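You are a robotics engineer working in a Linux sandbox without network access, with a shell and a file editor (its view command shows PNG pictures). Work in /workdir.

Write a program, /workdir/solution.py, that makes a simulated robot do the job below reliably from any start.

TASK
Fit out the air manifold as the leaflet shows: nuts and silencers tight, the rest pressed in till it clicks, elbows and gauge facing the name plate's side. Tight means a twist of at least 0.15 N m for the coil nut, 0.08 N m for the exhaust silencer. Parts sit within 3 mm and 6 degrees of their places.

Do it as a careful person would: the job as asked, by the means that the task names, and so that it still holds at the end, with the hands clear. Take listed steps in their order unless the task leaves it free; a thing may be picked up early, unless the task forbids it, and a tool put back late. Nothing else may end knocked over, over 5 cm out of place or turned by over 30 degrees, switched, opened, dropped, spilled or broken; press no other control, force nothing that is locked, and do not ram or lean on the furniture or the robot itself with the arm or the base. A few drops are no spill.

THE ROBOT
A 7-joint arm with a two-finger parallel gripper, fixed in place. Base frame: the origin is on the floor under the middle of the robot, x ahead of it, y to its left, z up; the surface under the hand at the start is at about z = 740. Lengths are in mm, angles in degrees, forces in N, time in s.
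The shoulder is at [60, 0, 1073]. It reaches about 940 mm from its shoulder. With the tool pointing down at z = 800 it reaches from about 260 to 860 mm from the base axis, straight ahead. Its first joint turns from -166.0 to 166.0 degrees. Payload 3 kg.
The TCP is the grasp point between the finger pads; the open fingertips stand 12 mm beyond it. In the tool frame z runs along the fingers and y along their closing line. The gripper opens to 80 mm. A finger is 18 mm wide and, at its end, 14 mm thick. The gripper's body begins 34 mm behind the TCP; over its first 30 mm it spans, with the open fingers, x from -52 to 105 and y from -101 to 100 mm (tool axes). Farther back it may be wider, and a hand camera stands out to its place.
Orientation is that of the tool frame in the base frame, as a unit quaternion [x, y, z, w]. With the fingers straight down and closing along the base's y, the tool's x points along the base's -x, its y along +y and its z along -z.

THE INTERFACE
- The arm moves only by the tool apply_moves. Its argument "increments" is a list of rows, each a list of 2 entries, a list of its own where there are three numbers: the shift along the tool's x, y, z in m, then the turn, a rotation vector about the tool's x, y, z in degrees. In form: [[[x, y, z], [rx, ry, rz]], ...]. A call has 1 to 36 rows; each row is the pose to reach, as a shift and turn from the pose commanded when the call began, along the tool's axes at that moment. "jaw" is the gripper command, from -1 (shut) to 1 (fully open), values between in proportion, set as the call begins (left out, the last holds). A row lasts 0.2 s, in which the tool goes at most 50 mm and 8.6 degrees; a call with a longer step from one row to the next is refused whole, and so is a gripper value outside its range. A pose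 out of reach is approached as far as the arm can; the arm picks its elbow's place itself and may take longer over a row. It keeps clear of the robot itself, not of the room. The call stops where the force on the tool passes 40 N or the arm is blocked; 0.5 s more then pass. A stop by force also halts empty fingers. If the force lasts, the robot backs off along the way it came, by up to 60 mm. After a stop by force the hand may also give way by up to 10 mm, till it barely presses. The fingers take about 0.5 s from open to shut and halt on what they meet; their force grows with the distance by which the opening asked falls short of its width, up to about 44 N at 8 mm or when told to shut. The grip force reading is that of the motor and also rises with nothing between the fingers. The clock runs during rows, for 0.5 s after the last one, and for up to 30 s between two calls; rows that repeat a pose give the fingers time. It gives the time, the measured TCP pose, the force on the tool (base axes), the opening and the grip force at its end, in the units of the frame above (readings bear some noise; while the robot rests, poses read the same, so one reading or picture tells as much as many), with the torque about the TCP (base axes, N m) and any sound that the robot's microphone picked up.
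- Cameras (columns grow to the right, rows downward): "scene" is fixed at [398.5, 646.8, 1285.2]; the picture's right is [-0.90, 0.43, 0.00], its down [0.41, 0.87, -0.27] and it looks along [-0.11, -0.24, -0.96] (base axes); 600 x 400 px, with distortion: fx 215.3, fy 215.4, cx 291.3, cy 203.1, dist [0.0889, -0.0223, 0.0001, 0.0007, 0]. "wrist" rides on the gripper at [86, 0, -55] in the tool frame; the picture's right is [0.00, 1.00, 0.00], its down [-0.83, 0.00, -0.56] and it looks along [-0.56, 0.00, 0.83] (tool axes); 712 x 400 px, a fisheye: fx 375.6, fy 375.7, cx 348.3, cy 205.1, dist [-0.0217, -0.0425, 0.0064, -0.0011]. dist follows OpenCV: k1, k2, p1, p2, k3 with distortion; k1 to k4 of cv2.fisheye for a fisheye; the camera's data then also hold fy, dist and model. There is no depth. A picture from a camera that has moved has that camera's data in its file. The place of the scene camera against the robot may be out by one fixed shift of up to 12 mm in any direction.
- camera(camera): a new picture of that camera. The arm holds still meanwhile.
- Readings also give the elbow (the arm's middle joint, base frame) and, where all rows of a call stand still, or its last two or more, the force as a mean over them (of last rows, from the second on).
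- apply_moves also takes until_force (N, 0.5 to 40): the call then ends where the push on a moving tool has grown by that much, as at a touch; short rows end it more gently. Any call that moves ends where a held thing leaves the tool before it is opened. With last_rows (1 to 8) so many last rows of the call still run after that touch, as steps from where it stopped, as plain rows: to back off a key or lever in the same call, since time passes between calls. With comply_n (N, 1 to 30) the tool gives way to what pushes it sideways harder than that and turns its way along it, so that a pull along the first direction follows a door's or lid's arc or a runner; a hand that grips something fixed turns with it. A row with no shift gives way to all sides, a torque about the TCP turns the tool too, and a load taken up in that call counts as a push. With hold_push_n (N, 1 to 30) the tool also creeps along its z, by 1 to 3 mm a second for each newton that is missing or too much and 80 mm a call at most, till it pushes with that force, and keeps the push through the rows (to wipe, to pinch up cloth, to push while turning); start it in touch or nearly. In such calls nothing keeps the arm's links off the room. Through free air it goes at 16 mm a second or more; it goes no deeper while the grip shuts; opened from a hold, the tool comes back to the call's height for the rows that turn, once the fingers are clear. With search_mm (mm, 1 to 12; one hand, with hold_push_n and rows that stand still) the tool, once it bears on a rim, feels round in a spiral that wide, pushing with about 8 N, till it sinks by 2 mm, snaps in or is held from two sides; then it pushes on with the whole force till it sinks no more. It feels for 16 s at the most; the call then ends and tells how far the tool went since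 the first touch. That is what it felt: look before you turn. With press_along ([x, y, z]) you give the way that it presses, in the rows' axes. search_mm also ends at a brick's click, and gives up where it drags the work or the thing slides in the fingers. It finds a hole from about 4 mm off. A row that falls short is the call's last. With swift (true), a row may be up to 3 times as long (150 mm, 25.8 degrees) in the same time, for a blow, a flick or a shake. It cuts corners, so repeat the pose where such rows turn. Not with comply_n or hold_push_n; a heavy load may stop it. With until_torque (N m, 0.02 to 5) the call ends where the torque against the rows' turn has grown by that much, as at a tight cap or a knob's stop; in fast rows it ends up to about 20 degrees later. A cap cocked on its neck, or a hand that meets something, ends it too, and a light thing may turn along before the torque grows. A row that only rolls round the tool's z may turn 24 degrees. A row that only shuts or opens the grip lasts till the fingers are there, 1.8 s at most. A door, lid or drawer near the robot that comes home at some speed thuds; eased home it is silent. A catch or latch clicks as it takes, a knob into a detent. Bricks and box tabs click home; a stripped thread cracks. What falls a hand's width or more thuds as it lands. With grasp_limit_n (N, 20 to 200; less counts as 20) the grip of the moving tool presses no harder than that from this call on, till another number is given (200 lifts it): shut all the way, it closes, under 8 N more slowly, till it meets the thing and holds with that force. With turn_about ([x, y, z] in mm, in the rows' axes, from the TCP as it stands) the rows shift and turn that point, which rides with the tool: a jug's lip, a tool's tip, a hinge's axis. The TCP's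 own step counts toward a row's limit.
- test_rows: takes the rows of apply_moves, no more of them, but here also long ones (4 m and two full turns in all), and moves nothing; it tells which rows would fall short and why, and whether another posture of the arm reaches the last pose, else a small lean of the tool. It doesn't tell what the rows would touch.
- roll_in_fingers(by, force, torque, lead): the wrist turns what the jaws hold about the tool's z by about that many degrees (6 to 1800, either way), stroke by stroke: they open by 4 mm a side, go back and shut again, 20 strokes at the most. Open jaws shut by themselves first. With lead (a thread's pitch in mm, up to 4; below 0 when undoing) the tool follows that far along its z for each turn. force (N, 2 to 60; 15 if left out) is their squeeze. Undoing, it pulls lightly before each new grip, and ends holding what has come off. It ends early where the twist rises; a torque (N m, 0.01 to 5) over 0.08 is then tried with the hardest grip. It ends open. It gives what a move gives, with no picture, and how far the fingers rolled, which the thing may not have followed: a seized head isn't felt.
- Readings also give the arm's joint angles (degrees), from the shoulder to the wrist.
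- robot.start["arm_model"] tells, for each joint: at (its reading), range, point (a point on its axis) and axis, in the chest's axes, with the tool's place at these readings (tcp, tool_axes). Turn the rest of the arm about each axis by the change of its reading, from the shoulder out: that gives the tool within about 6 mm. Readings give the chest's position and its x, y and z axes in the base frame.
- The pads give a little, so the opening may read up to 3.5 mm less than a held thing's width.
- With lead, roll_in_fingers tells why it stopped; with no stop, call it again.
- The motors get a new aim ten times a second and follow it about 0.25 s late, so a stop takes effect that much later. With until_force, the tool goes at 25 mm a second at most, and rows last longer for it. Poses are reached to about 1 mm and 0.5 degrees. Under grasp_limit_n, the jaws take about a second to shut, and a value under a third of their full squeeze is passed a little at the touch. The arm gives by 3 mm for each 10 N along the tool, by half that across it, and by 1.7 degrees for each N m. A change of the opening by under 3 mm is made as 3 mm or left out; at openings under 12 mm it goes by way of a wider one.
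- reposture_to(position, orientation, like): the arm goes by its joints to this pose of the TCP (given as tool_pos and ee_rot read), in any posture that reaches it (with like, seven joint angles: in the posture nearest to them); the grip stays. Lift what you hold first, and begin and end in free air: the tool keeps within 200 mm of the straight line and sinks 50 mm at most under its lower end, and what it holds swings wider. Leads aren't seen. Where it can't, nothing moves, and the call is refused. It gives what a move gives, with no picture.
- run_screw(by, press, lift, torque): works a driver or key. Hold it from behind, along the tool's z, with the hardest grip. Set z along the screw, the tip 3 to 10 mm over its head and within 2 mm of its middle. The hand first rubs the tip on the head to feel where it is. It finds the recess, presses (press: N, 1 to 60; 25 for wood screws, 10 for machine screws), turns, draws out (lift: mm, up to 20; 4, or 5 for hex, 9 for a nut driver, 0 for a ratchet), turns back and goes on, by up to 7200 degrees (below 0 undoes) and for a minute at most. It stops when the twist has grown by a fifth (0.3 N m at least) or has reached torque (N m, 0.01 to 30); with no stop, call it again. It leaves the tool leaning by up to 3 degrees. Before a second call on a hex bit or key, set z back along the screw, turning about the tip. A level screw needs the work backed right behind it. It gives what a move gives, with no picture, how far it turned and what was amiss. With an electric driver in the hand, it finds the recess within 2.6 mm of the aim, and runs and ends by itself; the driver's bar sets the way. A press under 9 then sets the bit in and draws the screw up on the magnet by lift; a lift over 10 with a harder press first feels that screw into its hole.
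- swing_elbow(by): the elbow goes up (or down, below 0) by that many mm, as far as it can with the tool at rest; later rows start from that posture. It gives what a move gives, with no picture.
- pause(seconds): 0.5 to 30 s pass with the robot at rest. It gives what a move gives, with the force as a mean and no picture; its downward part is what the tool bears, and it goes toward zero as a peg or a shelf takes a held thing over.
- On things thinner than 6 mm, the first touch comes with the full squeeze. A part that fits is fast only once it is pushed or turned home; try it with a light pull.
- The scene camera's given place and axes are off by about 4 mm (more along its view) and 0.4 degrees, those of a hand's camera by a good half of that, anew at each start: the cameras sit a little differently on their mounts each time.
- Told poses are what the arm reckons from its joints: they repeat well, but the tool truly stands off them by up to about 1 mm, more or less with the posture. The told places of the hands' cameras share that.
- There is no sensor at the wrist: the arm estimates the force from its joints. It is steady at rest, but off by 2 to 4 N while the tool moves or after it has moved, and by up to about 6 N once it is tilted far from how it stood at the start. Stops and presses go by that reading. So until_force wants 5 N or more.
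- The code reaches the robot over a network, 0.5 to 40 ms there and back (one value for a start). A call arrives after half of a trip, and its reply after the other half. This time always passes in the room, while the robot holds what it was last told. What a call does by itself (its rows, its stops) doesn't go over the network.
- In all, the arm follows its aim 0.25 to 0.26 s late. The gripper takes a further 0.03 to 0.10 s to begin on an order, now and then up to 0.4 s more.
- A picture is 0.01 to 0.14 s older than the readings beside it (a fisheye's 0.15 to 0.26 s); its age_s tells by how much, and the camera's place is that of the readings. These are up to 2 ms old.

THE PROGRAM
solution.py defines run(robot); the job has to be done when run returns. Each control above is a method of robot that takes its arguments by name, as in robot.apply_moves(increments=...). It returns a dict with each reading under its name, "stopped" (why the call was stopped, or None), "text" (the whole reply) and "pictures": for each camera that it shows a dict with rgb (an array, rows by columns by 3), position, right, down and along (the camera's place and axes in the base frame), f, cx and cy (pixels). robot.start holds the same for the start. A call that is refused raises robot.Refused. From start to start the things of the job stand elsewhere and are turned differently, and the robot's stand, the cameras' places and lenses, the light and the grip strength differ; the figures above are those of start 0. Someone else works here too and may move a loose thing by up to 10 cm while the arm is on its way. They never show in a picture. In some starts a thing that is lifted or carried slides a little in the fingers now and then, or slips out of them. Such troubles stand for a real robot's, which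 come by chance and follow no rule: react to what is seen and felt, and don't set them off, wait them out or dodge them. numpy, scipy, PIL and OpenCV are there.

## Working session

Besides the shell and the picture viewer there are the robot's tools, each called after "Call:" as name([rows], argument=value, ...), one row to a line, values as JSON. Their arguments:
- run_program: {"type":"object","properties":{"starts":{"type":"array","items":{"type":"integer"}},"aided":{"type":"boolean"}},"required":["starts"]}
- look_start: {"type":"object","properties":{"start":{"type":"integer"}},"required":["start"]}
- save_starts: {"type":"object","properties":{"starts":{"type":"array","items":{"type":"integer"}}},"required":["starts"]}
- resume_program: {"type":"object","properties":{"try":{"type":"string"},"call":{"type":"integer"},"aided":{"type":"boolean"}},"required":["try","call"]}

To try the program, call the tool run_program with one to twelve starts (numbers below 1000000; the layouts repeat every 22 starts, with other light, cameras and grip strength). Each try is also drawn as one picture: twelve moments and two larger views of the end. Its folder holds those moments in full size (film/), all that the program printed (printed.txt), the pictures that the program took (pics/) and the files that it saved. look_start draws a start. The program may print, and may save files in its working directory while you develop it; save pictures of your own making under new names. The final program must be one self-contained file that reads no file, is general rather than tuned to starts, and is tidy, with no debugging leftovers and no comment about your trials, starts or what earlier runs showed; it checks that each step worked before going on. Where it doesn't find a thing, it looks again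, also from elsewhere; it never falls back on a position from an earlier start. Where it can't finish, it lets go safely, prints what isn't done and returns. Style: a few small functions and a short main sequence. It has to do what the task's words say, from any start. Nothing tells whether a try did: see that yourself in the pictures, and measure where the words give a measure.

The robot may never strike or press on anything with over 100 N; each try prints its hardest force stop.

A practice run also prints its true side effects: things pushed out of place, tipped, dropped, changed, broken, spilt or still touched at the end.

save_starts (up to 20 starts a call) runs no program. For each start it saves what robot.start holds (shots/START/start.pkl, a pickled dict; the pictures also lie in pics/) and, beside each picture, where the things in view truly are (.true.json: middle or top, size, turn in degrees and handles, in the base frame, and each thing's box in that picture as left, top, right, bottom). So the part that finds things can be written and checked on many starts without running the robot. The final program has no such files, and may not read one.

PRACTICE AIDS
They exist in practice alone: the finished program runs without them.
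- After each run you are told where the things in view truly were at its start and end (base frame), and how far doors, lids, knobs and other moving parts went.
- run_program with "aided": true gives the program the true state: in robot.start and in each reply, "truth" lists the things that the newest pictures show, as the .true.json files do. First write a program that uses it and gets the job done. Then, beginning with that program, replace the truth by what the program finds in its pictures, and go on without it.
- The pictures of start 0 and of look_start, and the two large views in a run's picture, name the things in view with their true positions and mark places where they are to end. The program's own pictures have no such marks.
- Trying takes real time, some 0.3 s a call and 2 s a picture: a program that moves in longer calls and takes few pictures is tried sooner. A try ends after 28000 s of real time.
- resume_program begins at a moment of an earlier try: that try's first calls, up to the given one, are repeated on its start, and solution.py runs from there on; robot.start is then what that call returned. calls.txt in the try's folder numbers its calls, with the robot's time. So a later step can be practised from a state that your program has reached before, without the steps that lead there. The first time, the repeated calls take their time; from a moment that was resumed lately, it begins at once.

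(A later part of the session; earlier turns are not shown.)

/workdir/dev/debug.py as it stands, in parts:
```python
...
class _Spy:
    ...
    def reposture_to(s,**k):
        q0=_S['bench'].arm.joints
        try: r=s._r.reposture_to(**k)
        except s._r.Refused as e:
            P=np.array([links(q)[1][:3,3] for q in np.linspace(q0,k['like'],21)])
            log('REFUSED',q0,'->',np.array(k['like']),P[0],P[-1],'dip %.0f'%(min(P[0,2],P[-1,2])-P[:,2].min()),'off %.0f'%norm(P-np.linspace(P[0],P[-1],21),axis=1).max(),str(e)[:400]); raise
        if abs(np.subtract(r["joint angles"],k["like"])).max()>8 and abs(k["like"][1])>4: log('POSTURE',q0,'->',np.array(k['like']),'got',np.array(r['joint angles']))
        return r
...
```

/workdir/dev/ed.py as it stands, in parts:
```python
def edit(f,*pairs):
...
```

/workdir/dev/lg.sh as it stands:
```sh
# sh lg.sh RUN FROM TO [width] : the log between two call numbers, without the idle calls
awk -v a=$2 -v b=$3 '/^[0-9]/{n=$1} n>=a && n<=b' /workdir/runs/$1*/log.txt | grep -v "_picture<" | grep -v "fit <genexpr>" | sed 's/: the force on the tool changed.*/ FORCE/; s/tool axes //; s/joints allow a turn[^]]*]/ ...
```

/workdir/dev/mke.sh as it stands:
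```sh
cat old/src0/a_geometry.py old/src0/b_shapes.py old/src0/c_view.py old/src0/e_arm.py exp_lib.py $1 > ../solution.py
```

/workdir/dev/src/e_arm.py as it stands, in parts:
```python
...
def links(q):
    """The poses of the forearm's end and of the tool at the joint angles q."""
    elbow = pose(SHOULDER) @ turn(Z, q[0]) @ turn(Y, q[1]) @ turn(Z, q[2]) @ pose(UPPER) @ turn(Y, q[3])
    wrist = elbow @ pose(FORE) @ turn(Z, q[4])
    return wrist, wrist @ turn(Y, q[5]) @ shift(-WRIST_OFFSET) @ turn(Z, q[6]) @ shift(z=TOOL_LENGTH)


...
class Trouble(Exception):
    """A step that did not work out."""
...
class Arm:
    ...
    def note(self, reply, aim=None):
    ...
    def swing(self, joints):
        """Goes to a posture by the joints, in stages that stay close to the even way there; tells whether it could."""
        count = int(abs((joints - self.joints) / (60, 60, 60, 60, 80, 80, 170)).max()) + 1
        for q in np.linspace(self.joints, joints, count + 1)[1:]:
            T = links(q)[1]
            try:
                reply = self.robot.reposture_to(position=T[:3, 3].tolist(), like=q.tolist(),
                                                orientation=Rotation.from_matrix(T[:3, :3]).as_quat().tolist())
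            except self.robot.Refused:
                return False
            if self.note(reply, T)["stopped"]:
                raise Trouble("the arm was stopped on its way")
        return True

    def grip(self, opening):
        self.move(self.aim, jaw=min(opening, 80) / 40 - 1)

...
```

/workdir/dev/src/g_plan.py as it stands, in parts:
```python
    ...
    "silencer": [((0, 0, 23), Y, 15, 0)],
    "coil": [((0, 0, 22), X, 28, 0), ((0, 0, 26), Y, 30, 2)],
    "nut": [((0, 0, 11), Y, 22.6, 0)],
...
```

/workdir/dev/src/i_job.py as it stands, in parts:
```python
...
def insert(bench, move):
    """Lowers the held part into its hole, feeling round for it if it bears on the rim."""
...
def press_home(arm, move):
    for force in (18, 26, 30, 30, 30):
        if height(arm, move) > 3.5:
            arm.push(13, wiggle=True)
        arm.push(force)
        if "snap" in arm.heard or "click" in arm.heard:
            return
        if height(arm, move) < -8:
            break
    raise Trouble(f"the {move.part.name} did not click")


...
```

```bash
cd /workdir/dev; echo 119; sh lg.sh 029_start119 610 617 260 | grep -v "fit sight"; echo 112;  sh lg.sh 029_start112 826 831 260 | grep -v "fit sight"; echo 116; sh lg.sh 029_start116 812 832 200 | grep -v "fit sight\|swing<"; echo 113; grep -B12 "no room to set" ../runs/029_start113/log.txt | grep "^##" | cut -c1-150; echo 111; grep -B3 "does not lie" ../runs/029_start111/log.txt | grep "^##" | cut -c1-170
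```

```text
119
610 t1788.6 move<insert<seat_part [455.9, 618.8, 821.9] F[1.4, -0.2, -1.0] gap 25.2 q7 25 
611 t1790.2 move<insert<seat_part [456.8, 619.3, 816.7] F[-0.1, -0.4, 0.8] gap 25.2 q7 25  | stopped in row 5 FORCE
612 t1796.7 push<press_home<seat_part [457.0, 619.3, 815.8] F[-2.5, -5.8, 12.9] gap 25.2 q7 25 
613 t1798.8 push<press_home<seat_part [456.9, 619.3, 815.7] F[-4.2, -8.3, 18.0] gap 25.2 q7 25 
614 t1805.3 push<press_home<seat_part [456.8, 618.7, 813.3] F[-2.9, -6.4, 13.2] gap 25.2 q7 25 
615 t1806.3 push<press_home<seat_part [456.4, 618.5, 809.6] F[0.5, -0.2, -1.5] gap 25.4 q7 25  | heard: snap | stops so far: 1, the hardest at 55 N | stopped in row 3: the force on the tool passed its limit at 55 N (the readings are from after the stop)
616 t1807.5 move<grip<let_go [457.1, 619.2, 809.3] F[1.3, -0.5, -2.3] gap 31.3 q7 25  | stops so far: 1, the hardest at 55 N
617 t1809.0 move<let_go<seat_part [456.9, 618.6, 854.2] F[0.9, 0.3, -2.8] gap 31.3 q7 25  | stops so far: 1, the hardest at 55 N
112
826 t2216.8 move<insert<seat_part [608.4, 53.7, 816.2] F[-1.7, 1.4, 3.3] gap 25.5 q7 5  | stopped in row 5 FORCE
827 t2223.3 push<press_home<seat_part [608.4, 54.3, 815.5] F[-5.5, 0.9, 12.6] gap 25.5 q7 6 
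828 t2225.5 push<press_home<seat_part [608.4, 54.3, 815.5] F[-6.1, -1.2, 17.1] gap 25.5 q7 6 
829 t2232.0 push<press_home<seat_part [608.0, 54.0, 812.9] F[-7.0, -0.5, 12.9] gap 25.5 q7 6 
830 t2232.9 push<press_home<seat_part [608.4, 54.0, 809.5] F[-2.9, 1.6, 1.3] gap 25.5 q7 6  | heard: snap | stops so far: 1, the hardest at 40 N | stopped in row 2: the force on the tool passed its limit at 40 N (the readings are from after the stop)
831 t2233.8 move<grip<let_go [608.4, 54.0, 809.5] F[-2.5, 1.7, 0.3] gap 30.7 q7 6  | stops so far: 1, the hardest at 40 N
116
## picture 813 seat_part
##   fit seat_part elbow [0.  0.1 0.2] [0.3 0.1 0.7] agree 0.61
##   presence seat_part elbow [0.54, 0.97]
814 t2182.8 move<go_straight<travel [442.4, 418.7, 850.4] F[0.0, 0.7, -0.9] gap 19.2 q7 -4 
815 t2184.1 move<grip<travel [442.1, 418.9, 849.9] F[0.3, 0.6, -0.3] gap 79.5 q7 -4 
## picture 818 look_down_at
## MOVE elbow [220.3 806.1 747. ] -> table [343.3 357.  747. ] w 30.060742411848103 lean -20 -20 cost 7.3 cpu 276
819 t2198.6 move<grip<travel [200.2, 771.0, 852.3] F[-1.7, 3.9, 1.7] gap 69.6 q7 -125 
## picture 822 take
##   make_out elbow [220.3 806.1 740. ] -> ('same', ([ 0.2,  0. ,  0. , -0. , -0. ,  0.7]))
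823 t2204.1 move<take<take [226.5, 800.9, 805.3] F[-0.6, 2.3, -1.2] gap 39.6 q7 -140 
824 t2206.4 move<take<take [226.1, 801.3, 759.7] F[-0.5, 1.1, -0.1] gap 39.6 q7 -139 
825 t2207.2 move<grip<take [226.1, 801.3, 760.1] F[0.3, 0.9, 0.7] gap 23.4 q7 -139  | stops so far: 1, the hardest at 40 N | stopped in row 1: the force on the tool passed its limit at 40 N (the readi
826 t2209.3 move<go_straight<travel [226.0, 801.2, 850.1] F[-0.1, 3.5, -1.0] gap 24.6 q7 -140  | stops so far: 1, the hardest at 40 N
829 t2218.0 move<go_straight<travel [333.2, 355.0, 775.0] F[-0.6, 0.5, 0.7] gap 24.6 q7 6  | stops so far: 1, the hardest at 40 N
830 t2219.7 move<lay_down<fit_part [332.9, 354.8, 760.0] F[0.0, -0.6, -0.1] gap 24.6 q7 6  | stops so far: 1, the hardest at 40 N
831 t2220.7 move<grip<let_go [332.9, 354.8, 760.0] F[0.0, -0.6, -0.3] gap 29.7 q7 6  | stops so far: 1, the hardest at 40 N
832 t2222.2 move<let_go<lay_down [332.8, 354.3, 805.4] F[-0.5, -0.6, -1.1] gap 29.7 q7 6  | stops so far: 1, the hardest at 40 N
113
## picture 648 sight
##   fit sight plug tool axes [ 0.9  1.1 -1.5] [ 0.1 -0.1  0.2] agree 0.57
##   fit sight plug tool axes [ 1.4  1.1 -1.3] [0.1 2.5 0.2] agree 0.65
##   fit sight plug tool axes [-0.2  1.2 -1.5] [0.  0.1 0.2] agree 0.36
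##   fit sight plug tool axes [1.5 1.2 0.5] [ 0.  -0.8  0.1] agree 0.50
##   fit sight plug tool axes [1.1 1.1 0. ] [0.1 0.9 0.1] agree 0.27
##   fit sight plug rack tool axes [0.1 0.2 0.6] [ 0.1 -0.1  0.2] agree 0.72
## Trying again: there is no room to set the plug in.
111
##   make_out cap [170.2 442.5 740.1] -> ('same', array([ 0.3,  0.5, -0. ,  0. ,  0. ,  3.4]))
##   make_out elbow [237.7 469.1 740.1] -> None
##   found elbow [246.9 470.8 747.1] [ 1.  0. -0.]
## Trying again: the elbow does not lie as it did.
## picture 699 take
##   make_out elbow [246.9 470.8 740.1] -> ('elbow', array([237. , 467.6, 747.1]), array([ 1.,  0., -0.]))
## Trying again: the elbow does not lie as it did.
## picture 790 take
##   make_out elbow [346.2 749.9 740.1] -> ('elbow', array([346.1, 748.8, 747.1]), array([1., 0., 0.]))
## Trying again: the elbow does not lie as it did.
```

```bash
cd /workdir/dev; cat > /tmp/e3.py <<'F'
import sys; sys.path.insert(0,'/workdir/dev')
from ed import edit
edit('e_arm.py',
 (('        for q in np.linspace(self.joints, joints, count + 1)[1:]:','\n    def grip'),
'''        return all(self.reposture(q) for q in np.linspace(self.joints, joints, count + 1)[1:])

    def reposture(self, joints, splits=2):
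        """One stage of a swing; if the robot finds no way, it is tried in halves."""
        T = links(joints)[1]
        try:
            reply = self.robot.reposture_to(position=T[:3, 3].tolist(), like=joints.tolist(),
                                            orientation=Rotation.from_matrix(T[:3, :3]).as_quat().tolist())
        except self.robot.Refused:
            return splits > 0 and all(self.reposture(q, splits - 1) for q in ((self.joints + joints) / 2, joints))
        if self.note(reply, T)["stopped"]:
            raise Trouble("the arm was stopped on its way")
        return True
'''))
edit('g_plan.py',('((0, 0, 26), Y, 30, 2)','((0, 0, 29), Y, 30, 2)'))
edit('i_job.py',('for force in (18, 26, 30, 30, 30):','for force in (18, 22, 26, 30, 30, 30):'))
F
python3 /tmp/e3.py; sed -n '/def swing/,/def grip/p' src/e_arm.py; sh mk.sh; cp -r src src_031
```

```text
    def swing(self, joints):
        """Goes to a posture by the joints, in stages that stay close to the even way there; tells whether it could."""
        count = int(abs((joints - self.joints) / (60, 60, 60, 60, 80, 80, 170)).max()) + 1
        return all(self.reposture(q) for q in np.linspace(self.joints, joints, count + 1)[1:])

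    def reposture(self, joints, splits=2):
        """One stage of a swing; if the robot finds no way, it is tried in halves."""
        T = links(joints)[1]
        try:
            reply = self.robot.reposture_to(position=T[:3, 3].tolist(), like=joints.tolist(),
                                            orientation=Rotation.from_matrix(T[:3, :3]).as_quat().tolist())
        except self.robot.Refused:
            return splits > 0 and all(self.reposture(q, splits - 1) for q in ((self.joints + joints) / 2, joints))
        if self.note(reply, T)["stopped"]:
            raise Trouble("the arm was stopped on its way")
        return True

    def grip(self, opening):
```

Call:
run_program(starts=[121,122,123,124,125,126,127,128,129,130,131])

```text
start 121: the program ran to its end; ended at 2555 s after 1042 calls; force stops 0; side effects: none; picture: runs/031_start121/film.png
truly, at the start (base frame, mm): manifold block middle [549.0, 526.0, 777.0], turned -42.0 degrees; solenoid coil middle [406.0, 364.0, 756.0], turned 59.0 degrees; solenoid coil middle [602.0, 264.0, 756.0], turned -14.0 degrees; solenoid coil middle [634.0, 146.0, 756.0], turned 154.0 degrees; coil nut middle [405.0, 437.0, 746.0], turned 36.0 degrees; coil plug middle [378.0, 486.0, 753.0], turned 56.0 degrees; elbow fitting middle [340.0, 549.0, 747.0], turned 26.0 degrees; blanking cap middle [118.0, 614.0, 747.0], turned 126.0 degrees; coil nut middle [474.0, 453.0, 746.0], turned -11.0 degrees; coil plug middle [885.0, 263.0, 753.0], turned -151.0 degrees; elbow fitting middle [169.0, 685.0, 747.0], turned -3.0 degrees; blanking cap middle [195.0, 578.0, 747.0], turned 52.0 degrees; coil nut middle [655.0, 379.0, 746.0], turned 45.0 degrees; coil plug middle [684.0, 244.0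, 753.0], turned 64.0 degrees; elbow fitting middle [594.0, 609.0, 747.0], turned -100.0 degrees; blanking cap middle [290.0, 428.0, 747.0], turned 58.0 degrees
truly, at the end (base frame, mm): manifold block middle [550.0, 526.0, 777.0], turned -42.0 degrees; solenoid coil middle [521.0, 591.0, 790.0], turned -42.0 degrees; solenoid coil middle [569.0, 548.0, 790.0], turned -42.0 degrees; solenoid coil middle [617.0, 505.0, 790.0], turned -42.0 degrees; coil nut middle [606.0, 494.0, 812.0], turned 95.0 degrees; coil plug middle [535.0, 606.0, 798.0], turned -42.0 degrees; elbow fitting middle [562.0, 469.0, 779.0], turned -42.0 degrees; blanking cap middle [496.0, 539.0, 775.0], turned 169.0 degrees; coil nut middle [511.0, 579.0, 812.0], turned 116.0 degrees; coil plug middle [630.0, 519.0, 797.0], turned -42.0 degrees; elbow fitting middle [467.0, 554.0, 779.0], turned -42.0 degrees; blanking cap middle [544.0, 496.0, 775.0], turned 168.0 degrees; coil nut middle [559.0, 536.0, 812.0], turned 164.0 degrees; coil plug middle [582.0, 562.0, 797.0], turned -42.0 degrees; elbow fitting middle [515.0, 512.0, 779.0], turned -42.0 degrees; blanking cap middle [591.0, 453.0, 775.0], turned 179.0 degrees
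survey 82.5 cpu 66 fix [ 0.6 -1.9  2.9  0.  -0.1  0.2] parts 18 {}
The manifold is fitted out.
end t 2554.9 cpu 354 calls 1042

start 122: the program ran to its end; ended at 2555 s after 1024 calls; force stops 0; side effects: none; picture: runs/031_start122/film.png
truly, at the start (base frame, mm): manifold block middle [659.0, 99.0, 777.0], turned 98.0 degrees; solenoid coil middle [648.0, -349.0, 756.0], turned 26.0 degrees; solenoid coil middle [512.0, 168.0, 756.0], turned 87.0 degrees; solenoid coil middle [529.0, 96.0, 756.0], turned -11.0 degrees; coil nut middle [797.0, -195.0, 746.0], turned -144.0 degrees; coil plug middle [442.0, 42.0, 753.0], turned -146.0 degrees; elbow fitting middle [426.0, 533.0, 747.0], turned 80.0 degrees; blanking cap middle [534.0, 218.0, 747.0], turned 63.0 degrees; coil nut middle [461.0, -86.0, 746.0], turned 117.0 degrees; coil plug middle [470.0, -16.0, 753.0], turned -86.0 degrees; elbow fitting middle [792.0, 391.0, 747.0], turned 178.0 degrees; blanking cap middle [551.0, 272.0, 747.0], turned -41.0 degrees; coil nut middle [374.0, -248.0, 746.0], turned -57.0 degrees; coil plug middle [574.0, -198.0, 753.0], turned 146.0 degrees; elbow fitting middle [524.0, 460.0, 747.0], turned 48.0 degrees; blanking cap middle [459.0, 279.0, 747.0], turned 61.0 degrees
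truly, at the end (base frame, mm): manifold block middle [658.0, 99.0, 777.0], turned 99.0 degrees; solenoid coil middle [620.0, 158.0, 790.0], turned 99.0 degrees; solenoid coil middle [639.0, 31.0, 790.0], turned 100.0 degrees; solenoid coil middle [630.0, 94.0, 790.0], turned 99.0 degrees; coil nut middle [654.0, 34.0, 812.0], turned -96.0 degrees; coil plug middle [620.0, 28.0, 798.0], turned 99.0 degrees; elbow fitting middle [704.0, 25.0, 779.0], turned 98.0 degrees; blanking cap middle [672.0, 182.0, 775.0], turned 114.0 degrees; coil nut middle [635.0, 160.0, 812.0], turned 175.0 degrees; coil plug middle [601.0, 155.0, 798.0], turned 99.0 degrees; elbow fitting middle [694.0, 88.0, 779.0], turned 99.0 degrees; blanking cap middle [681.0, 119.0, 775.0], turned 138.0 degrees; coil nut middle [644.0, 97.0, 812.0], turned 62.0 degrees; coil plug middle [610.0, 91.0, 798.0], turned 99.0 degrees; elbow fitting middle [685.0, 151.0, 779.0], turned 98.0 degrees; blanking cap middle [691.0, 55.0, 775.0], turned 118.0 degrees
survey 91.1 cpu 66 fix [-0.5  1.1  4.5 -0.   0.   0.3] parts 18 {}
The manifold is fitted out.
end t 2554.7 cpu 346 calls 1023

start 123: the program ran to its end; ended at 2964 s after 1220 calls; force stops 0; side effects: none; picture: runs/031_start123/film.png
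truly, at the start (base frame, mm): manifold block middle [527.0, 484.0, 777.0], turned -45.0 degrees; solenoid coil middle [403.0, 454.0, 756.0], turned 90.0 degrees; solenoid coil middle [464.0, 294.0, 756.0], turned 48.0 degrees; solenoid coil middle [633.0, 270.0, 756.0], turned -132.0 degrees; coil nut middle [441.0, 394.0, 746.0], turned 47.0 degrees; coil plug middle [475.0, 167.0, 753.0], turned 75.0 degrees; elbow fitting middle [250.0, 423.0, 747.0], turned 91.0 degrees; blanking cap middle [109.0, 532.0, 747.0], turned -83.0 degrees; coil nut middle [783.0, 180.0, 746.0], turned 55.0 degrees; coil plug middle [812.0, 368.0, 753.0], turned 126.0 degrees; elbow fitting middle [391.0, 353.0, 747.0], turned 42.0 degrees; blanking cap middle [342.0, 485.0, 747.0], turned -169.0 degrees; coil nut middle [588.0, 168.0, 746.0], turned -49.0 degrees; coil plug middle [539.0, 299.0, 753.0], turned -73.0 degrees; elbow fitting middle [116.0, 753.0, 747.0], turned -170.0 degrees; blanking cap middle [229.0, 476.0, 747.0], turned 119.0 degrees
truly, at the end (base frame, mm): manifold block middle [527.0, 484.0, 777.0], turned -45.0 degrees; solenoid coil middle [548.0, 505.0, 790.0], turned -45.0 degrees; solenoid coil middle [502.0, 550.0, 790.0], turned -45.0 degrees; solenoid coil middle [593.0, 459.0, 790.0], turned -45.0 degrees; coil nut middle [537.0, 494.0, 812.0], turned -167.0 degrees; coil plug middle [561.0, 518.0, 798.0], turned -45.0 degrees; elbow fitting middle [492.0, 471.0, 779.0], turned -45.0 degrees; blanking cap middle [520.0, 454.0, 775.0], turned 147.0 degrees; coil nut middle [582.0, 449.0, 812.0], turned 166.0 degrees; coil plug middle [516.0, 564.0, 798.0], turned -45.0 degrees; elbow fitting middle [446.0, 517.0, 779.0], turned -46.0 degrees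; blanking cap middle [565.0, 409.0, 775.0], turned 150.0 degrees; coil nut middle [492.0, 539.0, 812.0], turned 61.0 degrees; coil plug middle [607.0, 473.0, 798.0], turned -45.0 degrees; elbow fitting middle [537.0, 426.0, 779.0], turned -45.0 degrees; blanking cap middle [475.0, 500.0, 775.0], turned 167.0 degrees
survey 89.5 cpu 61 fix [ 2.5  1.3  2.3 -0.1  0.1 -0.2] parts 18 {}
Trying again: the silencer slipped out of the fingers.
Trying again: the silencer slipped out of the fingers.
Trying again: the plug slipped out of the fingers.
Trying again: the plug slipped out of the fingers.
Trying again: the elbow slipped out of the fingers.
Trying again: the elbow does not lie as it did.
Trying again: the cap slipped out of the fingers.
Trying again: the cap slipped out of the fingers.
The manifold is fitted out.
end t 2963.7 cpu 455 calls 1221

start 124: the program ran to its end; ended at 2545 s after 1017 calls; force stops 0; side effects: none; picture: runs/031_start124/film.png
truly, at the start (base frame, mm): manifold block middle [615.0, 478.0, 777.0], turned -42.0 degrees; solenoid coil middle [589.0, 129.0, 756.0], turned 0.0 degrees; solenoid coil middle [757.0, 91.0, 756.0], turned 177.0 degrees; solenoid coil middle [537.0, 384.0, 756.0], turned 15.0 degrees; coil nut middle [688.0, 10.0, 746.0], turned 124.0 degrees; coil plug middle [853.0, 110.0, 753.0], turned -179.0 degrees; elbow fitting middle [480.0, 665.0, 747.0], turned 31.0 degrees; blanking cap middle [222.0, 744.0, 747.0], turned 100.0 degrees; coil nut middle [434.0, 322.0, 746.0], turned -114.0 degrees; coil plug middle [565.0, 310.0, 753.0], turned 124.0 degrees; elbow fitting middle [436.0, 777.0, 747.0], turned 37.0 degrees; blanking cap middle [229.0, 433.0, 747.0], turned -23.0 degrees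; coil nut middle [498.0, 248.0, 746.0], turned -92.0 degrees; coil plug middle [833.0, 326.0, 753.0], turned -88.0 degrees; elbow fitting middle [490.0, 444.0, 747.0], turned -39.0 degrees; blanking cap middle [408.0, 411.0, 747.0], turned -128.0 degrees
truly, at the end (base frame, mm): manifold block middle [615.0, 476.0, 777.0], turned -42.0 degrees; solenoid coil middle [681.0, 455.0, 790.0], turned -42.0 degrees; solenoid coil middle [587.0, 541.0, 790.0], turned -43.0 degrees; solenoid coil middle [634.0, 498.0, 790.0], turned -42.0 degrees; coil nut middle [577.0, 530.0, 812.0], turned -119.0 degrees; coil plug middle [600.0, 555.0, 797.0], turned -42.0 degrees; elbow fitting middle [580.0, 462.0, 779.0], turned -42.0 degrees; blanking cap middle [656.0, 403.0, 775.0], turned 148.0 degrees; coil nut middle [624.0, 487.0, 812.0], turned -63.0 degrees; coil plug middle [647.0, 512.0, 797.0], turned -42.0 degrees; elbow fitting middle [627.0, 419.0, 779.0], turned -43.0 degrees; blanking cap middle [562.0, 489.0, 775.0], turned -3.0 degrees; coil nut middle [671.0, 444.0, 812.0], turned 2.0 degrees; coil plug middle [694.0, 469.0, 797.0], turned -42.0 degrees; elbow fitting middle [533.0, 505.0, 779.0], turned -42.0 degrees; blanking cap middle [609.0, 446.0, 775.0], turned -31.0 degrees
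survey 83.0 cpu 52 fix [-2.  -0.7 -0.3 -0.2 -0.   0. ] parts 18 {}
The manifold is fitted out.
end t 2545.5 cpu 290 calls 1018

start 125: the program ran to its end; ended at 2680 s after 1075 calls; force stops 0; side effects: none; picture: runs/031_start125/film.png
truly, at the start (base frame, mm): manifold block middle [456.0, 484.0, 777.0], turned -45.0 degrees; solenoid coil middle [465.0, 333.0, 756.0], turned 122.0 degrees; solenoid coil middle [812.0, 209.0, 756.0], turned -50.0 degrees; solenoid coil middle [605.0, 224.0, 756.0], turned 174.0 degrees; coil nut middle [708.0, 135.0, 746.0], turned 160.0 degrees; coil plug middle [332.0, 290.0, 753.0], turned -77.0 degrees; elbow fitting middle [259.0, 522.0, 747.0], turned -60.0 degrees; blanking cap middle [354.0, 683.0, 747.0], turned -121.0 degrees; coil nut middle [422.0, 115.0, 746.0], turned -168.0 degrees; coil plug middle [757.0, 377.0, 753.0], turned 179.0 degrees; elbow fitting middle [381.0, 447.0, 747.0], turned -16.0 degrees; blanking cap middle [336.0, 475.0, 747.0], turned 49.0 degrees; coil nut middle [755.0, 455.0, 746.0], turned 95.0 degrees; coil plug middle [459.0, 193.0, 753.0], turned -156.0 degrees; elbow fitting middle [410.0, 655.0, 747.0], turned -167.0 degrees; blanking cap middle [491.0, 608.0, 747.0], turned 179.0 degrees
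truly, at the end (base frame, mm): manifold block middle [456.0, 483.0, 777.0], turned -45.0 degrees; solenoid coil middle [476.0, 504.0, 790.0], turned -45.0 degrees; solenoid coil middle [521.0, 459.0, 790.0], turned -45.0 degrees; solenoid coil middle [431.0, 549.0, 790.0], turned -46.0 degrees; coil nut middle [465.0, 493.0, 812.0], turned -88.0 degrees; coil plug middle [445.0, 563.0, 798.0], turned -45.0 degrees; elbow fitting middle [420.0, 471.0, 779.0], turned -45.0 degrees; blanking cap middle [493.0, 408.0, 775.0], turned 157.0 degrees; coil nut middle [420.0, 539.0, 812.0], turned -85.0 degrees; coil plug middle [535.0, 472.0, 797.0], turned -45.0 degrees; elbow fitting middle [375.0, 516.0, 779.0], turned -45.0 degrees; blanking cap middle [403.0, 499.0, 775.0], turned 154.0 degrees; coil nut middle [511.0, 448.0, 812.0], turned -89.0 degrees; coil plug middle [490.0, 517.0, 798.0], turned -45.0 degrees; elbow fitting middle [465.0, 425.0, 779.0], turned -45.0 degrees; blanking cap middle [448.0, 454.0, 775.0], turned -49.0 degrees
survey 86.0 cpu 67 fix [0.5 0.  0.5 0.1 0.1 0.3] parts 18 {}
Trying again: the cap slipped out of the fingers.
Trying again: the plug slipped out of the fingers.
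Trying again: the plug does not lie as it did.
Trying again: the plug does not lie as it did.
The manifold is fitted out.
end t 2680.1 cpu 412 calls 1076

start 126: the program ran to its end; ended at 2670 s after 1088 calls; force stops 0; side effects: none; picture: runs/031_start126/film.png
truly, at the start (base frame, mm): manifold block middle [491.0, 449.0, 777.0], turned -45.0 degrees; solenoid coil middle [640.0, 436.0, 756.0], turned -2.0 degrees; solenoid coil middle [632.0, 174.0, 756.0], turned -111.0 degrees; solenoid coil middle [664.0, 19.0, 756.0], turned 76.0 degrees; coil nut middle [515.0, 113.0, 746.0], turned -77.0 degrees; coil plug middle [703.0, 369.0, 753.0], turned -137.0 degrees; elbow fitting middle [384.0, 759.0, 747.0], turned -138.0 degrees; blanking cap middle [376.0, 392.0, 747.0], turned 71.0 degrees; coil nut middle [579.0, 138.0, 746.0], turned -145.0 degrees; coil plug middle [562.0, 221.0, 753.0], turned 146.0 degrees; elbow fitting middle [398.0, 358.0, 747.0], turned 3.0 degrees; blanking cap middle [158.0, 556.0, 747.0], turned 45.0 degrees; coil nut middle [354.0, 182.0, 746.0], turned 9.0 degrees; coil plug middle [703.0, 150.0, 753.0], turned -84.0 degrees; elbow fitting middle [223.0, 494.0, 747.0], turned 8.0 degrees; blanking cap middle [366.0, 693.0, 747.0], turned -59.0 degrees
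truly, at the end (base frame, mm): manifold block middle [491.0, 448.0, 777.0], turned -45.0 degrees; solenoid coil middle [467.0, 514.0, 790.0], turned -45.0 degrees; solenoid coil middle [512.0, 469.0, 790.0], turned -45.0 degrees; solenoid coil middle [557.0, 423.0, 790.0], turned -45.0 degrees; coil nut middle [456.0, 503.0, 812.0], turned 31.0 degrees; coil plug middle [571.0, 437.0, 798.0], turned -45.0 degrees; elbow fitting middle [501.0, 390.0, 779.0], turned -45.0 degrees; blanking cap middle [484.0, 418.0, 775.0], turned 18.0 degrees; coil nut middle [501.0, 458.0, 812.0], turned -42.0 degrees; coil plug middle [526.0, 483.0, 798.0], turned -45.0 degrees; elbow fitting middle [456.0, 435.0, 779.0], turned -45.0 degrees; blanking cap middle [439.0, 464.0, 775.0], turned 146.0 degrees; coil nut middle [546.0, 412.0, 812.0], turned 92.0 degrees; coil plug middle [481.0, 528.0, 798.0], turned -45.0 degrees; elbow fitting middle [411.0, 481.0, 779.0], turned -45.0 degrees; blanking cap middle [529.0, 373.0, 775.0], turned 165.0 degrees
survey 83.7 cpu 52 fix [-3.4 -1.7  4.7 -0.  -0.2 -0.1] parts 18 {}
Trying again: the coil does not lie as it did.
Trying again: the nut slipped out of the fingers.
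Trying again: the hand met something.
Trying again: the nut slipped out of the fingers.
Trying again: the plug does not lie as it did.
The manifold is fitted out.
end t 2670.4 cpu 335 calls 1083

start 127: the program ran to its end; ended at 2505 s after 997 calls; force stops 0; side effects: none; picture: runs/031_start127/film.png
truly, at the start (base frame, mm): manifold block middle [431.0, 452.0, 777.0], turned 31.0 degrees; solenoid coil middle [671.0, 179.0, 756.0], turned 163.0 degrees; solenoid coil middle [514.0, 183.0, 756.0], turned 92.0 degrees; solenoid coil middle [732.0, 78.0, 756.0], turned -123.0 degrees; coil nut middle [528.0, 378.0, 746.0], turned -130.0 degrees; coil plug middle [614.0, 445.0, 753.0], turned -111.0 degrees; elbow fitting middle [295.0, 518.0, 747.0], turned -127.0 degrees; coil nut middle [695.0, 16.0, 746.0], turned 53.0 degrees; coil plug middle [556.0, 295.0, 753.0], turned 135.0 degrees; elbow fitting middle [136.0, 773.0, 747.0], turned -9.0 degrees; blanking cap middle [424.0, 607.0, 747.0], turned -153.0 degrees; coil nut middle [620.0, 232.0, 746.0], turned 108.0 degrees; coil plug middle [573.0, 80.0, 753.0], turned 125.0 degrees; elbow fitting middle [100.0, 519.0, 747.0], turned -108.0 degrees; blanking cap middle [451.0, 681.0, 747.0], turned 176.0 degrees; pressure gauge middle [385.0, 806.0, 750.0], turned -139.0 degrees
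truly, at the end (base frame, mm): manifold block middle [430.0, 453.0, 777.0], turned 30.0 degrees; solenoid coil middle [416.0, 478.0, 790.0], turned 30.0 degrees; solenoid coil middle [471.0, 510.0, 790.0], turned 30.0 degrees; solenoid coil middle [360.0, 446.0, 790.0], turned 30.0 degrees; coil nut middle [478.0, 497.0, 812.0], turned 178.0 degrees; coil plug middle [461.0, 527.0, 798.0], turned 30.0 degrees; elbow fitting middle [489.0, 447.0, 779.0], turned 31.0 degrees; blanking cap middle [402.0, 406.0, 775.0], turned 62.0 degrees; coil nut middle [423.0, 465.0, 812.0], turned 101.0 degrees; coil plug middle [351.0, 463.0, 797.0], turned 30.0 degrees; elbow fitting middle [378.0, 383.0, 779.0], turned 30.0 degrees; blanking cap middle [457.0, 438.0, 775.0], turned -116.0 degrees; coil nut middle [368.0, 433.0, 812.0], turned 65.0 degrees; coil plug middle [406.0, 495.0, 798.0], turned 30.0 degrees; elbow fitting middle [433.0, 415.0, 779.0], turned 30.0 degrees; blanking cap middle [512.0, 471.0, 775.0], turned 62.0 degrees
survey 82.9 cpu 52 fix [-0.9  0.5  2.5 -0.2 -0.   0.2] parts 18 {}
The manifold is fitted out.
end t 2504.8 cpu 304 calls 997

start 128: the program ran to its end; ended at 3917 s after 1575 calls; force stops 0; side effects: none; picture: runs/031_start128/film.png
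truly, at the start (base frame, mm): manifold block middle [475.0, 395.0, 777.0], turned 70.0 degrees; solenoid coil middle [700.0, -4.0, 756.0], turned -8.0 degrees; solenoid coil middle [797.0, 75.0, 756.0], turned 26.0 degrees; solenoid coil middle [535.0, 168.0, 756.0], turned -19.0 degrees; coil nut middle [623.0, 236.0, 746.0], turned 42.0 degrees; coil plug middle [789.0, 364.0, 753.0], turned 115.0 degrees; elbow fitting middle [435.0, 657.0, 747.0], turned 179.0 degrees; blanking cap middle [241.0, 529.0, 747.0], turned -108.0 degrees; coil nut middle [700.0, 90.0, 746.0], turned 60.0 degrees; coil plug middle [721.0, 181.0, 753.0], turned -8.0 degrees; elbow fitting middle [602.0, 553.0, 747.0], turned -34.0 degrees; blanking cap middle [338.0, 483.0, 747.0], turned -67.0 degrees; coil nut middle [677.0, 247.0, 746.0], turned 66.0 degrees; coil plug middle [870.0, 340.0, 753.0], turned 60.0 degrees; elbow fitting middle [388.0, 512.0, 747.0], turned -125.0 degrees; blanking cap middle [230.0, 449.0, 747.0], turned -17.0 degrees
truly, at the end (base frame, mm): manifold block middle [475.0, 396.0, 777.0], turned 70.0 degrees; solenoid coil middle [470.0, 466.0, 790.0], turned 70.0 degrees; solenoid coil middle [426.0, 346.0, 790.0], turned 70.0 degrees; solenoid coil middle [448.0, 406.0, 790.0], turned 70.0 degrees; coil nut middle [484.0, 461.0, 812.0], turned 120.0 degrees; coil plug middle [407.0, 352.0, 798.0], turned 70.0 degrees; elbow fitting middle [479.0, 309.0, 779.0], turned 70.0 degrees; coil nut middle [462.0, 401.0, 812.0], turned 112.0 degrees; coil plug middle [429.0, 413.0, 797.0], turned 70.0 degrees; elbow fitting middle [501.0, 369.0, 779.0], turned 70.0 degrees; blanking cap middle [163.0, 494.0, 755.0], turned 149.0 degrees; coil nut middle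 [439.0, 341.0, 812.0], turned 151.0 degrees; coil plug middle [452.0, 472.0, 798.0], turned 69.0 degrees; elbow fitting middle [523.0, 429.0, 779.0], turned 70.0 degrees; pressure gauge middle [122.0, 686.0, 750.0], turned 21.0 degrees; exhaust silencer middle [494.0, 514.0, 786.0], turned 176.0 degrees
survey 83.5 cpu 63 fix [ 0.9  3.2  3.5 -0.   0.3 -0.1] parts 18 {}
Trying again: the elbow slipped out of the fingers.
Trying again: the cap slipped out of the fingers.
Trying again: the cap slipped out of the fingers.
Trying again: the cap does not lie as it did.
Stopped: the cap could not be fitted. Still to be fitted: cap, gauge.
end t 3917.3 cpu 975 calls 1575

start 129: the program ran to its end; ended at 2594 s after 987 calls; force stops 0; side effects: none; picture: runs/031_start129/film.png
truly, at the start (base frame, mm): manifold block middle [475.0, 423.0, 777.0], turned -39.0 degrees; solenoid coil middle [626.0, 52.0, 756.0], turned -122.0 degrees; solenoid coil middle [525.0, 112.0, 756.0], turned 82.0 degrees; solenoid coil middle [340.0, 143.0, 756.0], turned 111.0 degrees; coil nut middle [583.0, 209.0, 746.0], turned 155.0 degrees; coil plug middle [452.0, 244.0, 753.0], turned 117.0 degrees; elbow fitting middle [155.0, 469.0, 759.0], turned 137.0 degrees; coil nut middle [807.0, 195.0, 746.0], turned 32.0 degrees; coil plug middle [653.0, -39.0, 753.0], turned 114.0 degrees; elbow fitting middle [355.0, 396.0, 747.0], turned 41.0 degrees; blanking cap middle [402.0, 347.0, 747.0], turned -6.0 degrees; coil nut middle [666.0, 320.0, 746.0], turned 155.0 degrees; coil plug middle [491.0, 190.0, 753.0], turned 98.0 degrees; elbow fitting middle [284.0, 363.0, 747.0], turned 31.0 degrees; blanking cap middle [342.0, 310.0, 747.0], turned 140.0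 degrees; pressure gauge middle [253.0, 665.0, 750.0], turned -134.0 degrees
truly, at the end (base frame, mm): manifold block middle [475.0, 421.0, 777.0], turned -40.0 degrees; solenoid coil middle [444.0, 485.0, 790.0], turned -39.0 degrees; solenoid coil middle [494.0, 444.0, 790.0], turned -40.0 degrees; solenoid coil middle [543.0, 402.0, 790.0], turned -40.0 degrees; coil nut middle [484.0, 432.0, 812.0], turned -88.0 degrees; coil plug middle [457.0, 500.0, 798.0], turned -40.0 degrees; elbow fitting middle [392.0, 446.0, 779.0], turned -40.0 degrees; blanking cap middle [471.0, 391.0, 775.0], turned 150.0 degrees; coil nut middle [533.0, 391.0, 812.0], turned 157.0 degrees; coil plug middle [556.0, 417.0, 798.0], turned -40.0 degrees; elbow fitting middle [490.0, 364.0, 779.0], turned -40.0 degrees; blanking cap middle [520.0, 350.0, 775.0], turned 144.0 degrees; coil nut middle [435.0, 473.0, 812.0], turned -64.0 degrees; coil plug middle [507.0, 459.0, 798.0], turned -40.0 degrees; elbow fitting middle [441.0, 405.0, 779.0], turned -39.0 degrees; blanking cap middle [422.0, 432.0, 775.0], turned 20.0 degrees
survey 86.2 cpu 59 fix [ 1.   0.3  2.5  0.  -0.2  0.2] parts 18 {}
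Trying again: the plug does not lie as it did.
The manifold is fitted out.
end t 2594.1 cpu 366 calls 987

start 130: the program ran to its end; ended at 443 s after 167 calls; force stops 0; side effects: none; picture: runs/031_start130/film.png
truly, at the start (base frame, mm): manifold block middle [340.0, 329.0, 777.0], turned 136.0 degrees; solenoid coil middle [748.0, 111.0, 756.0], turned 19.0 degrees; solenoid coil middle [701.0, 42.0, 756.0], turned 104.0 degrees; solenoid coil middle [603.0, 208.0, 756.0], turned -133.0 degrees; coil nut middle [386.0, 449.0, 746.0], turned -94.0 degrees; coil plug middle [458.0, 484.0, 753.0], turned -114.0 degrees; elbow fitting middle [168.0, 510.0, 747.0], turned -82.0 degrees; blanking cap middle [370.0, 574.0, 747.0], turned -92.0 degrees; coil nut middle [593.0, 141.0, 746.0], turned -170.0 degrees; coil plug middle [603.0, 455.0, 753.0], turned 43.0 degrees; elbow fitting middle [328.0, 481.0, 747.0], turned -32.0 degrees; blanking cap middle [481.0, 596.0, 747.0], turned -113.0 degrees; coil nut middle [839.0, 242.0, 746.0], turned 129.0 degrees; coil plug middle [476.0, 95.0, 753.0], turned -88.0 degrees; elbow fitting middle [103.0, 847.0, 747.0], turned -35.0 degrees; blanking cap middle [64.0, 483.0, 747.0], turned -4.0 degrees
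truly, at the end (base frame, mm): manifold block middle [339.0, 328.0, 777.0], turned 136.0 degrees; solenoid coil middle [603.0, 208.0, 756.0], turned -133.0 degrees; coil nut middle [386.0, 449.0, 746.0], turned -94.0 degrees; coil plug middle [458.0, 484.0, 753.0], turned -114.0 degrees; elbow fitting middle [168.0, 510.0, 747.0], turned -82.0 degrees; blanking cap middle [370.0, 574.0, 747.0], turned -92.0 degrees; coil nut middle [593.0, 141.0, 746.0], turned -170.0 degrees; coil plug middle [603.0, 455.0, 753.0], turned 43.0 degrees; elbow fitting middle [328.0, 481.0, 747.0], turned -32.0 degrees; blanking cap middle [481.0, 596.0, 747.0], turned -113.0 degrees; coil nut middle [839.0, 242.0, 746.0], turned 129.0 degrees; coil plug middle [476.0, 95.0, 753.0], turned -88.0 degrees; elbow fitting middle [495.0, 382.0, 747.0], turned 81.0 degrees; blanking cap middle [64.0, 483.0, 747.0], turned -4.0 degrees; pressure gauge middle [33.0, 646.0, 750.0], turned -74.0 degrees; exhaust silencer middle [239.0, 392.0, 786.0], turned 48.0 degrees
survey 80.9 cpu 51 fix [-1.  -1.6 -1.4 -0.1  0.1 -0.2] parts 18 {}
Trying again: the silencer does not lie as it did.
Trying again: no silencer can be brought to its seat.
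Trying again: no silencer can be brought to its seat.
Trying again: no silencer can be brought to its seat.
Trying again: no silencer can be brought to its seat.
Trying again: no silencer can be brought to its seat.
Trying again: no silencer can be brought to its seat.
Trying again: no silencer can be brought to its seat.
Trying again: no silencer can be brought to its seat.
Trying again: no silencer can be brought to its seat.
Trying again: no silencer can be brought to its seat.
Trying again: no silencer can be brought to its seat.
Stopped: the silencer could not be fitted. Still to be fitted: silencer, coil, coil, coil, nut, nut, nut, plug, plug, plug, elbow, elbow, elbow, cap, cap, cap, gauge.
end t 443.4 cpu 102 calls 168

start 131: the program ran to its end; ended at 2633 s after 1053 calls; force stops 0; side effects: none; picture: runs/031_start131/film.png
truly, at the start (base frame, mm): manifold block middle [471.0, 341.0, 777.0], turned -42.0 degrees; solenoid coil middle [295.0, 323.0, 756.0], turned -47.0 degrees; solenoid coil middle [555.0, 503.0, 756.0], turned -86.0 degrees; solenoid coil middle [579.0, 84.0, 756.0], turned 66.0 degrees; coil nut middle [329.0, 200.0, 746.0], turned -169.0 degrees; coil plug middle [881.0, 256.0, 753.0], turned -146.0 degrees; elbow fitting middle [122.0, 432.0, 747.0], turned 91.0 degrees; blanking cap middle [322.0, 468.0, 747.0], turned -67.0 degrees; coil nut middle [451.0, 191.0, 746.0], turned 55.0 degrees; coil plug middle [786.0, 452.0, 753.0], turned -24.0 degrees; elbow fitting middle [367.0, 540.0, 747.0], turned 64.0 degrees; blanking cap middle [202.0, 350.0, 747.0], turned -31.0 degrees; coil nut middle [658.0, 124.0, 746.0], turned 104.0 degrees; coil plug middle [508.0, 154.0, 753.0], turned -69.0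 degrees; elbow fitting middle [321.0, 693.0, 747.0], turned -125.0 degrees; blanking cap middle [505.0, 554.0, 747.0], turned -146.0 degrees
truly, at the end (base frame, mm): manifold block middle [472.0, 341.0, 777.0], turned -42.0 degrees; solenoid coil middle [491.0, 363.0, 790.0], turned -43.0 degrees; solenoid coil middle [444.0, 406.0, 790.0], turned -42.0 degrees; solenoid coil middle [538.0, 319.0, 790.0], turned -43.0 degrees; coil nut middle [434.0, 395.0, 812.0], turned -125.0 degrees; coil plug middle [457.0, 420.0, 798.0], turned -43.0 degrees; elbow fitting middle [437.0, 327.0, 779.0], turned -42.0 degrees; blanking cap middle [466.0, 311.0, 775.0], turned 179.0 degrees; coil nut middle [528.0, 308.0, 812.0], turned -157.0 degrees; coil plug middle [552.0, 333.0, 797.0], turned -42.0 degrees; elbow fitting middle [389.0, 370.0, 779.0], turned -42.0 degrees; blanking cap middle [419.0, 354.0, 775.0], turned -22.0 degrees; coil nut middle [481.0, 351.0, 812.0], turned -127.0 degrees; coil plug middle [505.0, 377.0, 798.0], turned -42.0 degrees; elbow fitting middle [484.0, 284.0, 779.0], turned -42.0 degrees; blanking cap middle [513.0, 268.0, 775.0], turned -179.0 degrees
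survey 87.5 cpu 54 fix [ 0.4  1.5  0.   0.1 -0.1  0.2] parts 18 {}
Trying again: the cap does not lie as it did.
The manifold is fitted out.
end t 2633.0 cpu 335 calls 1054
```

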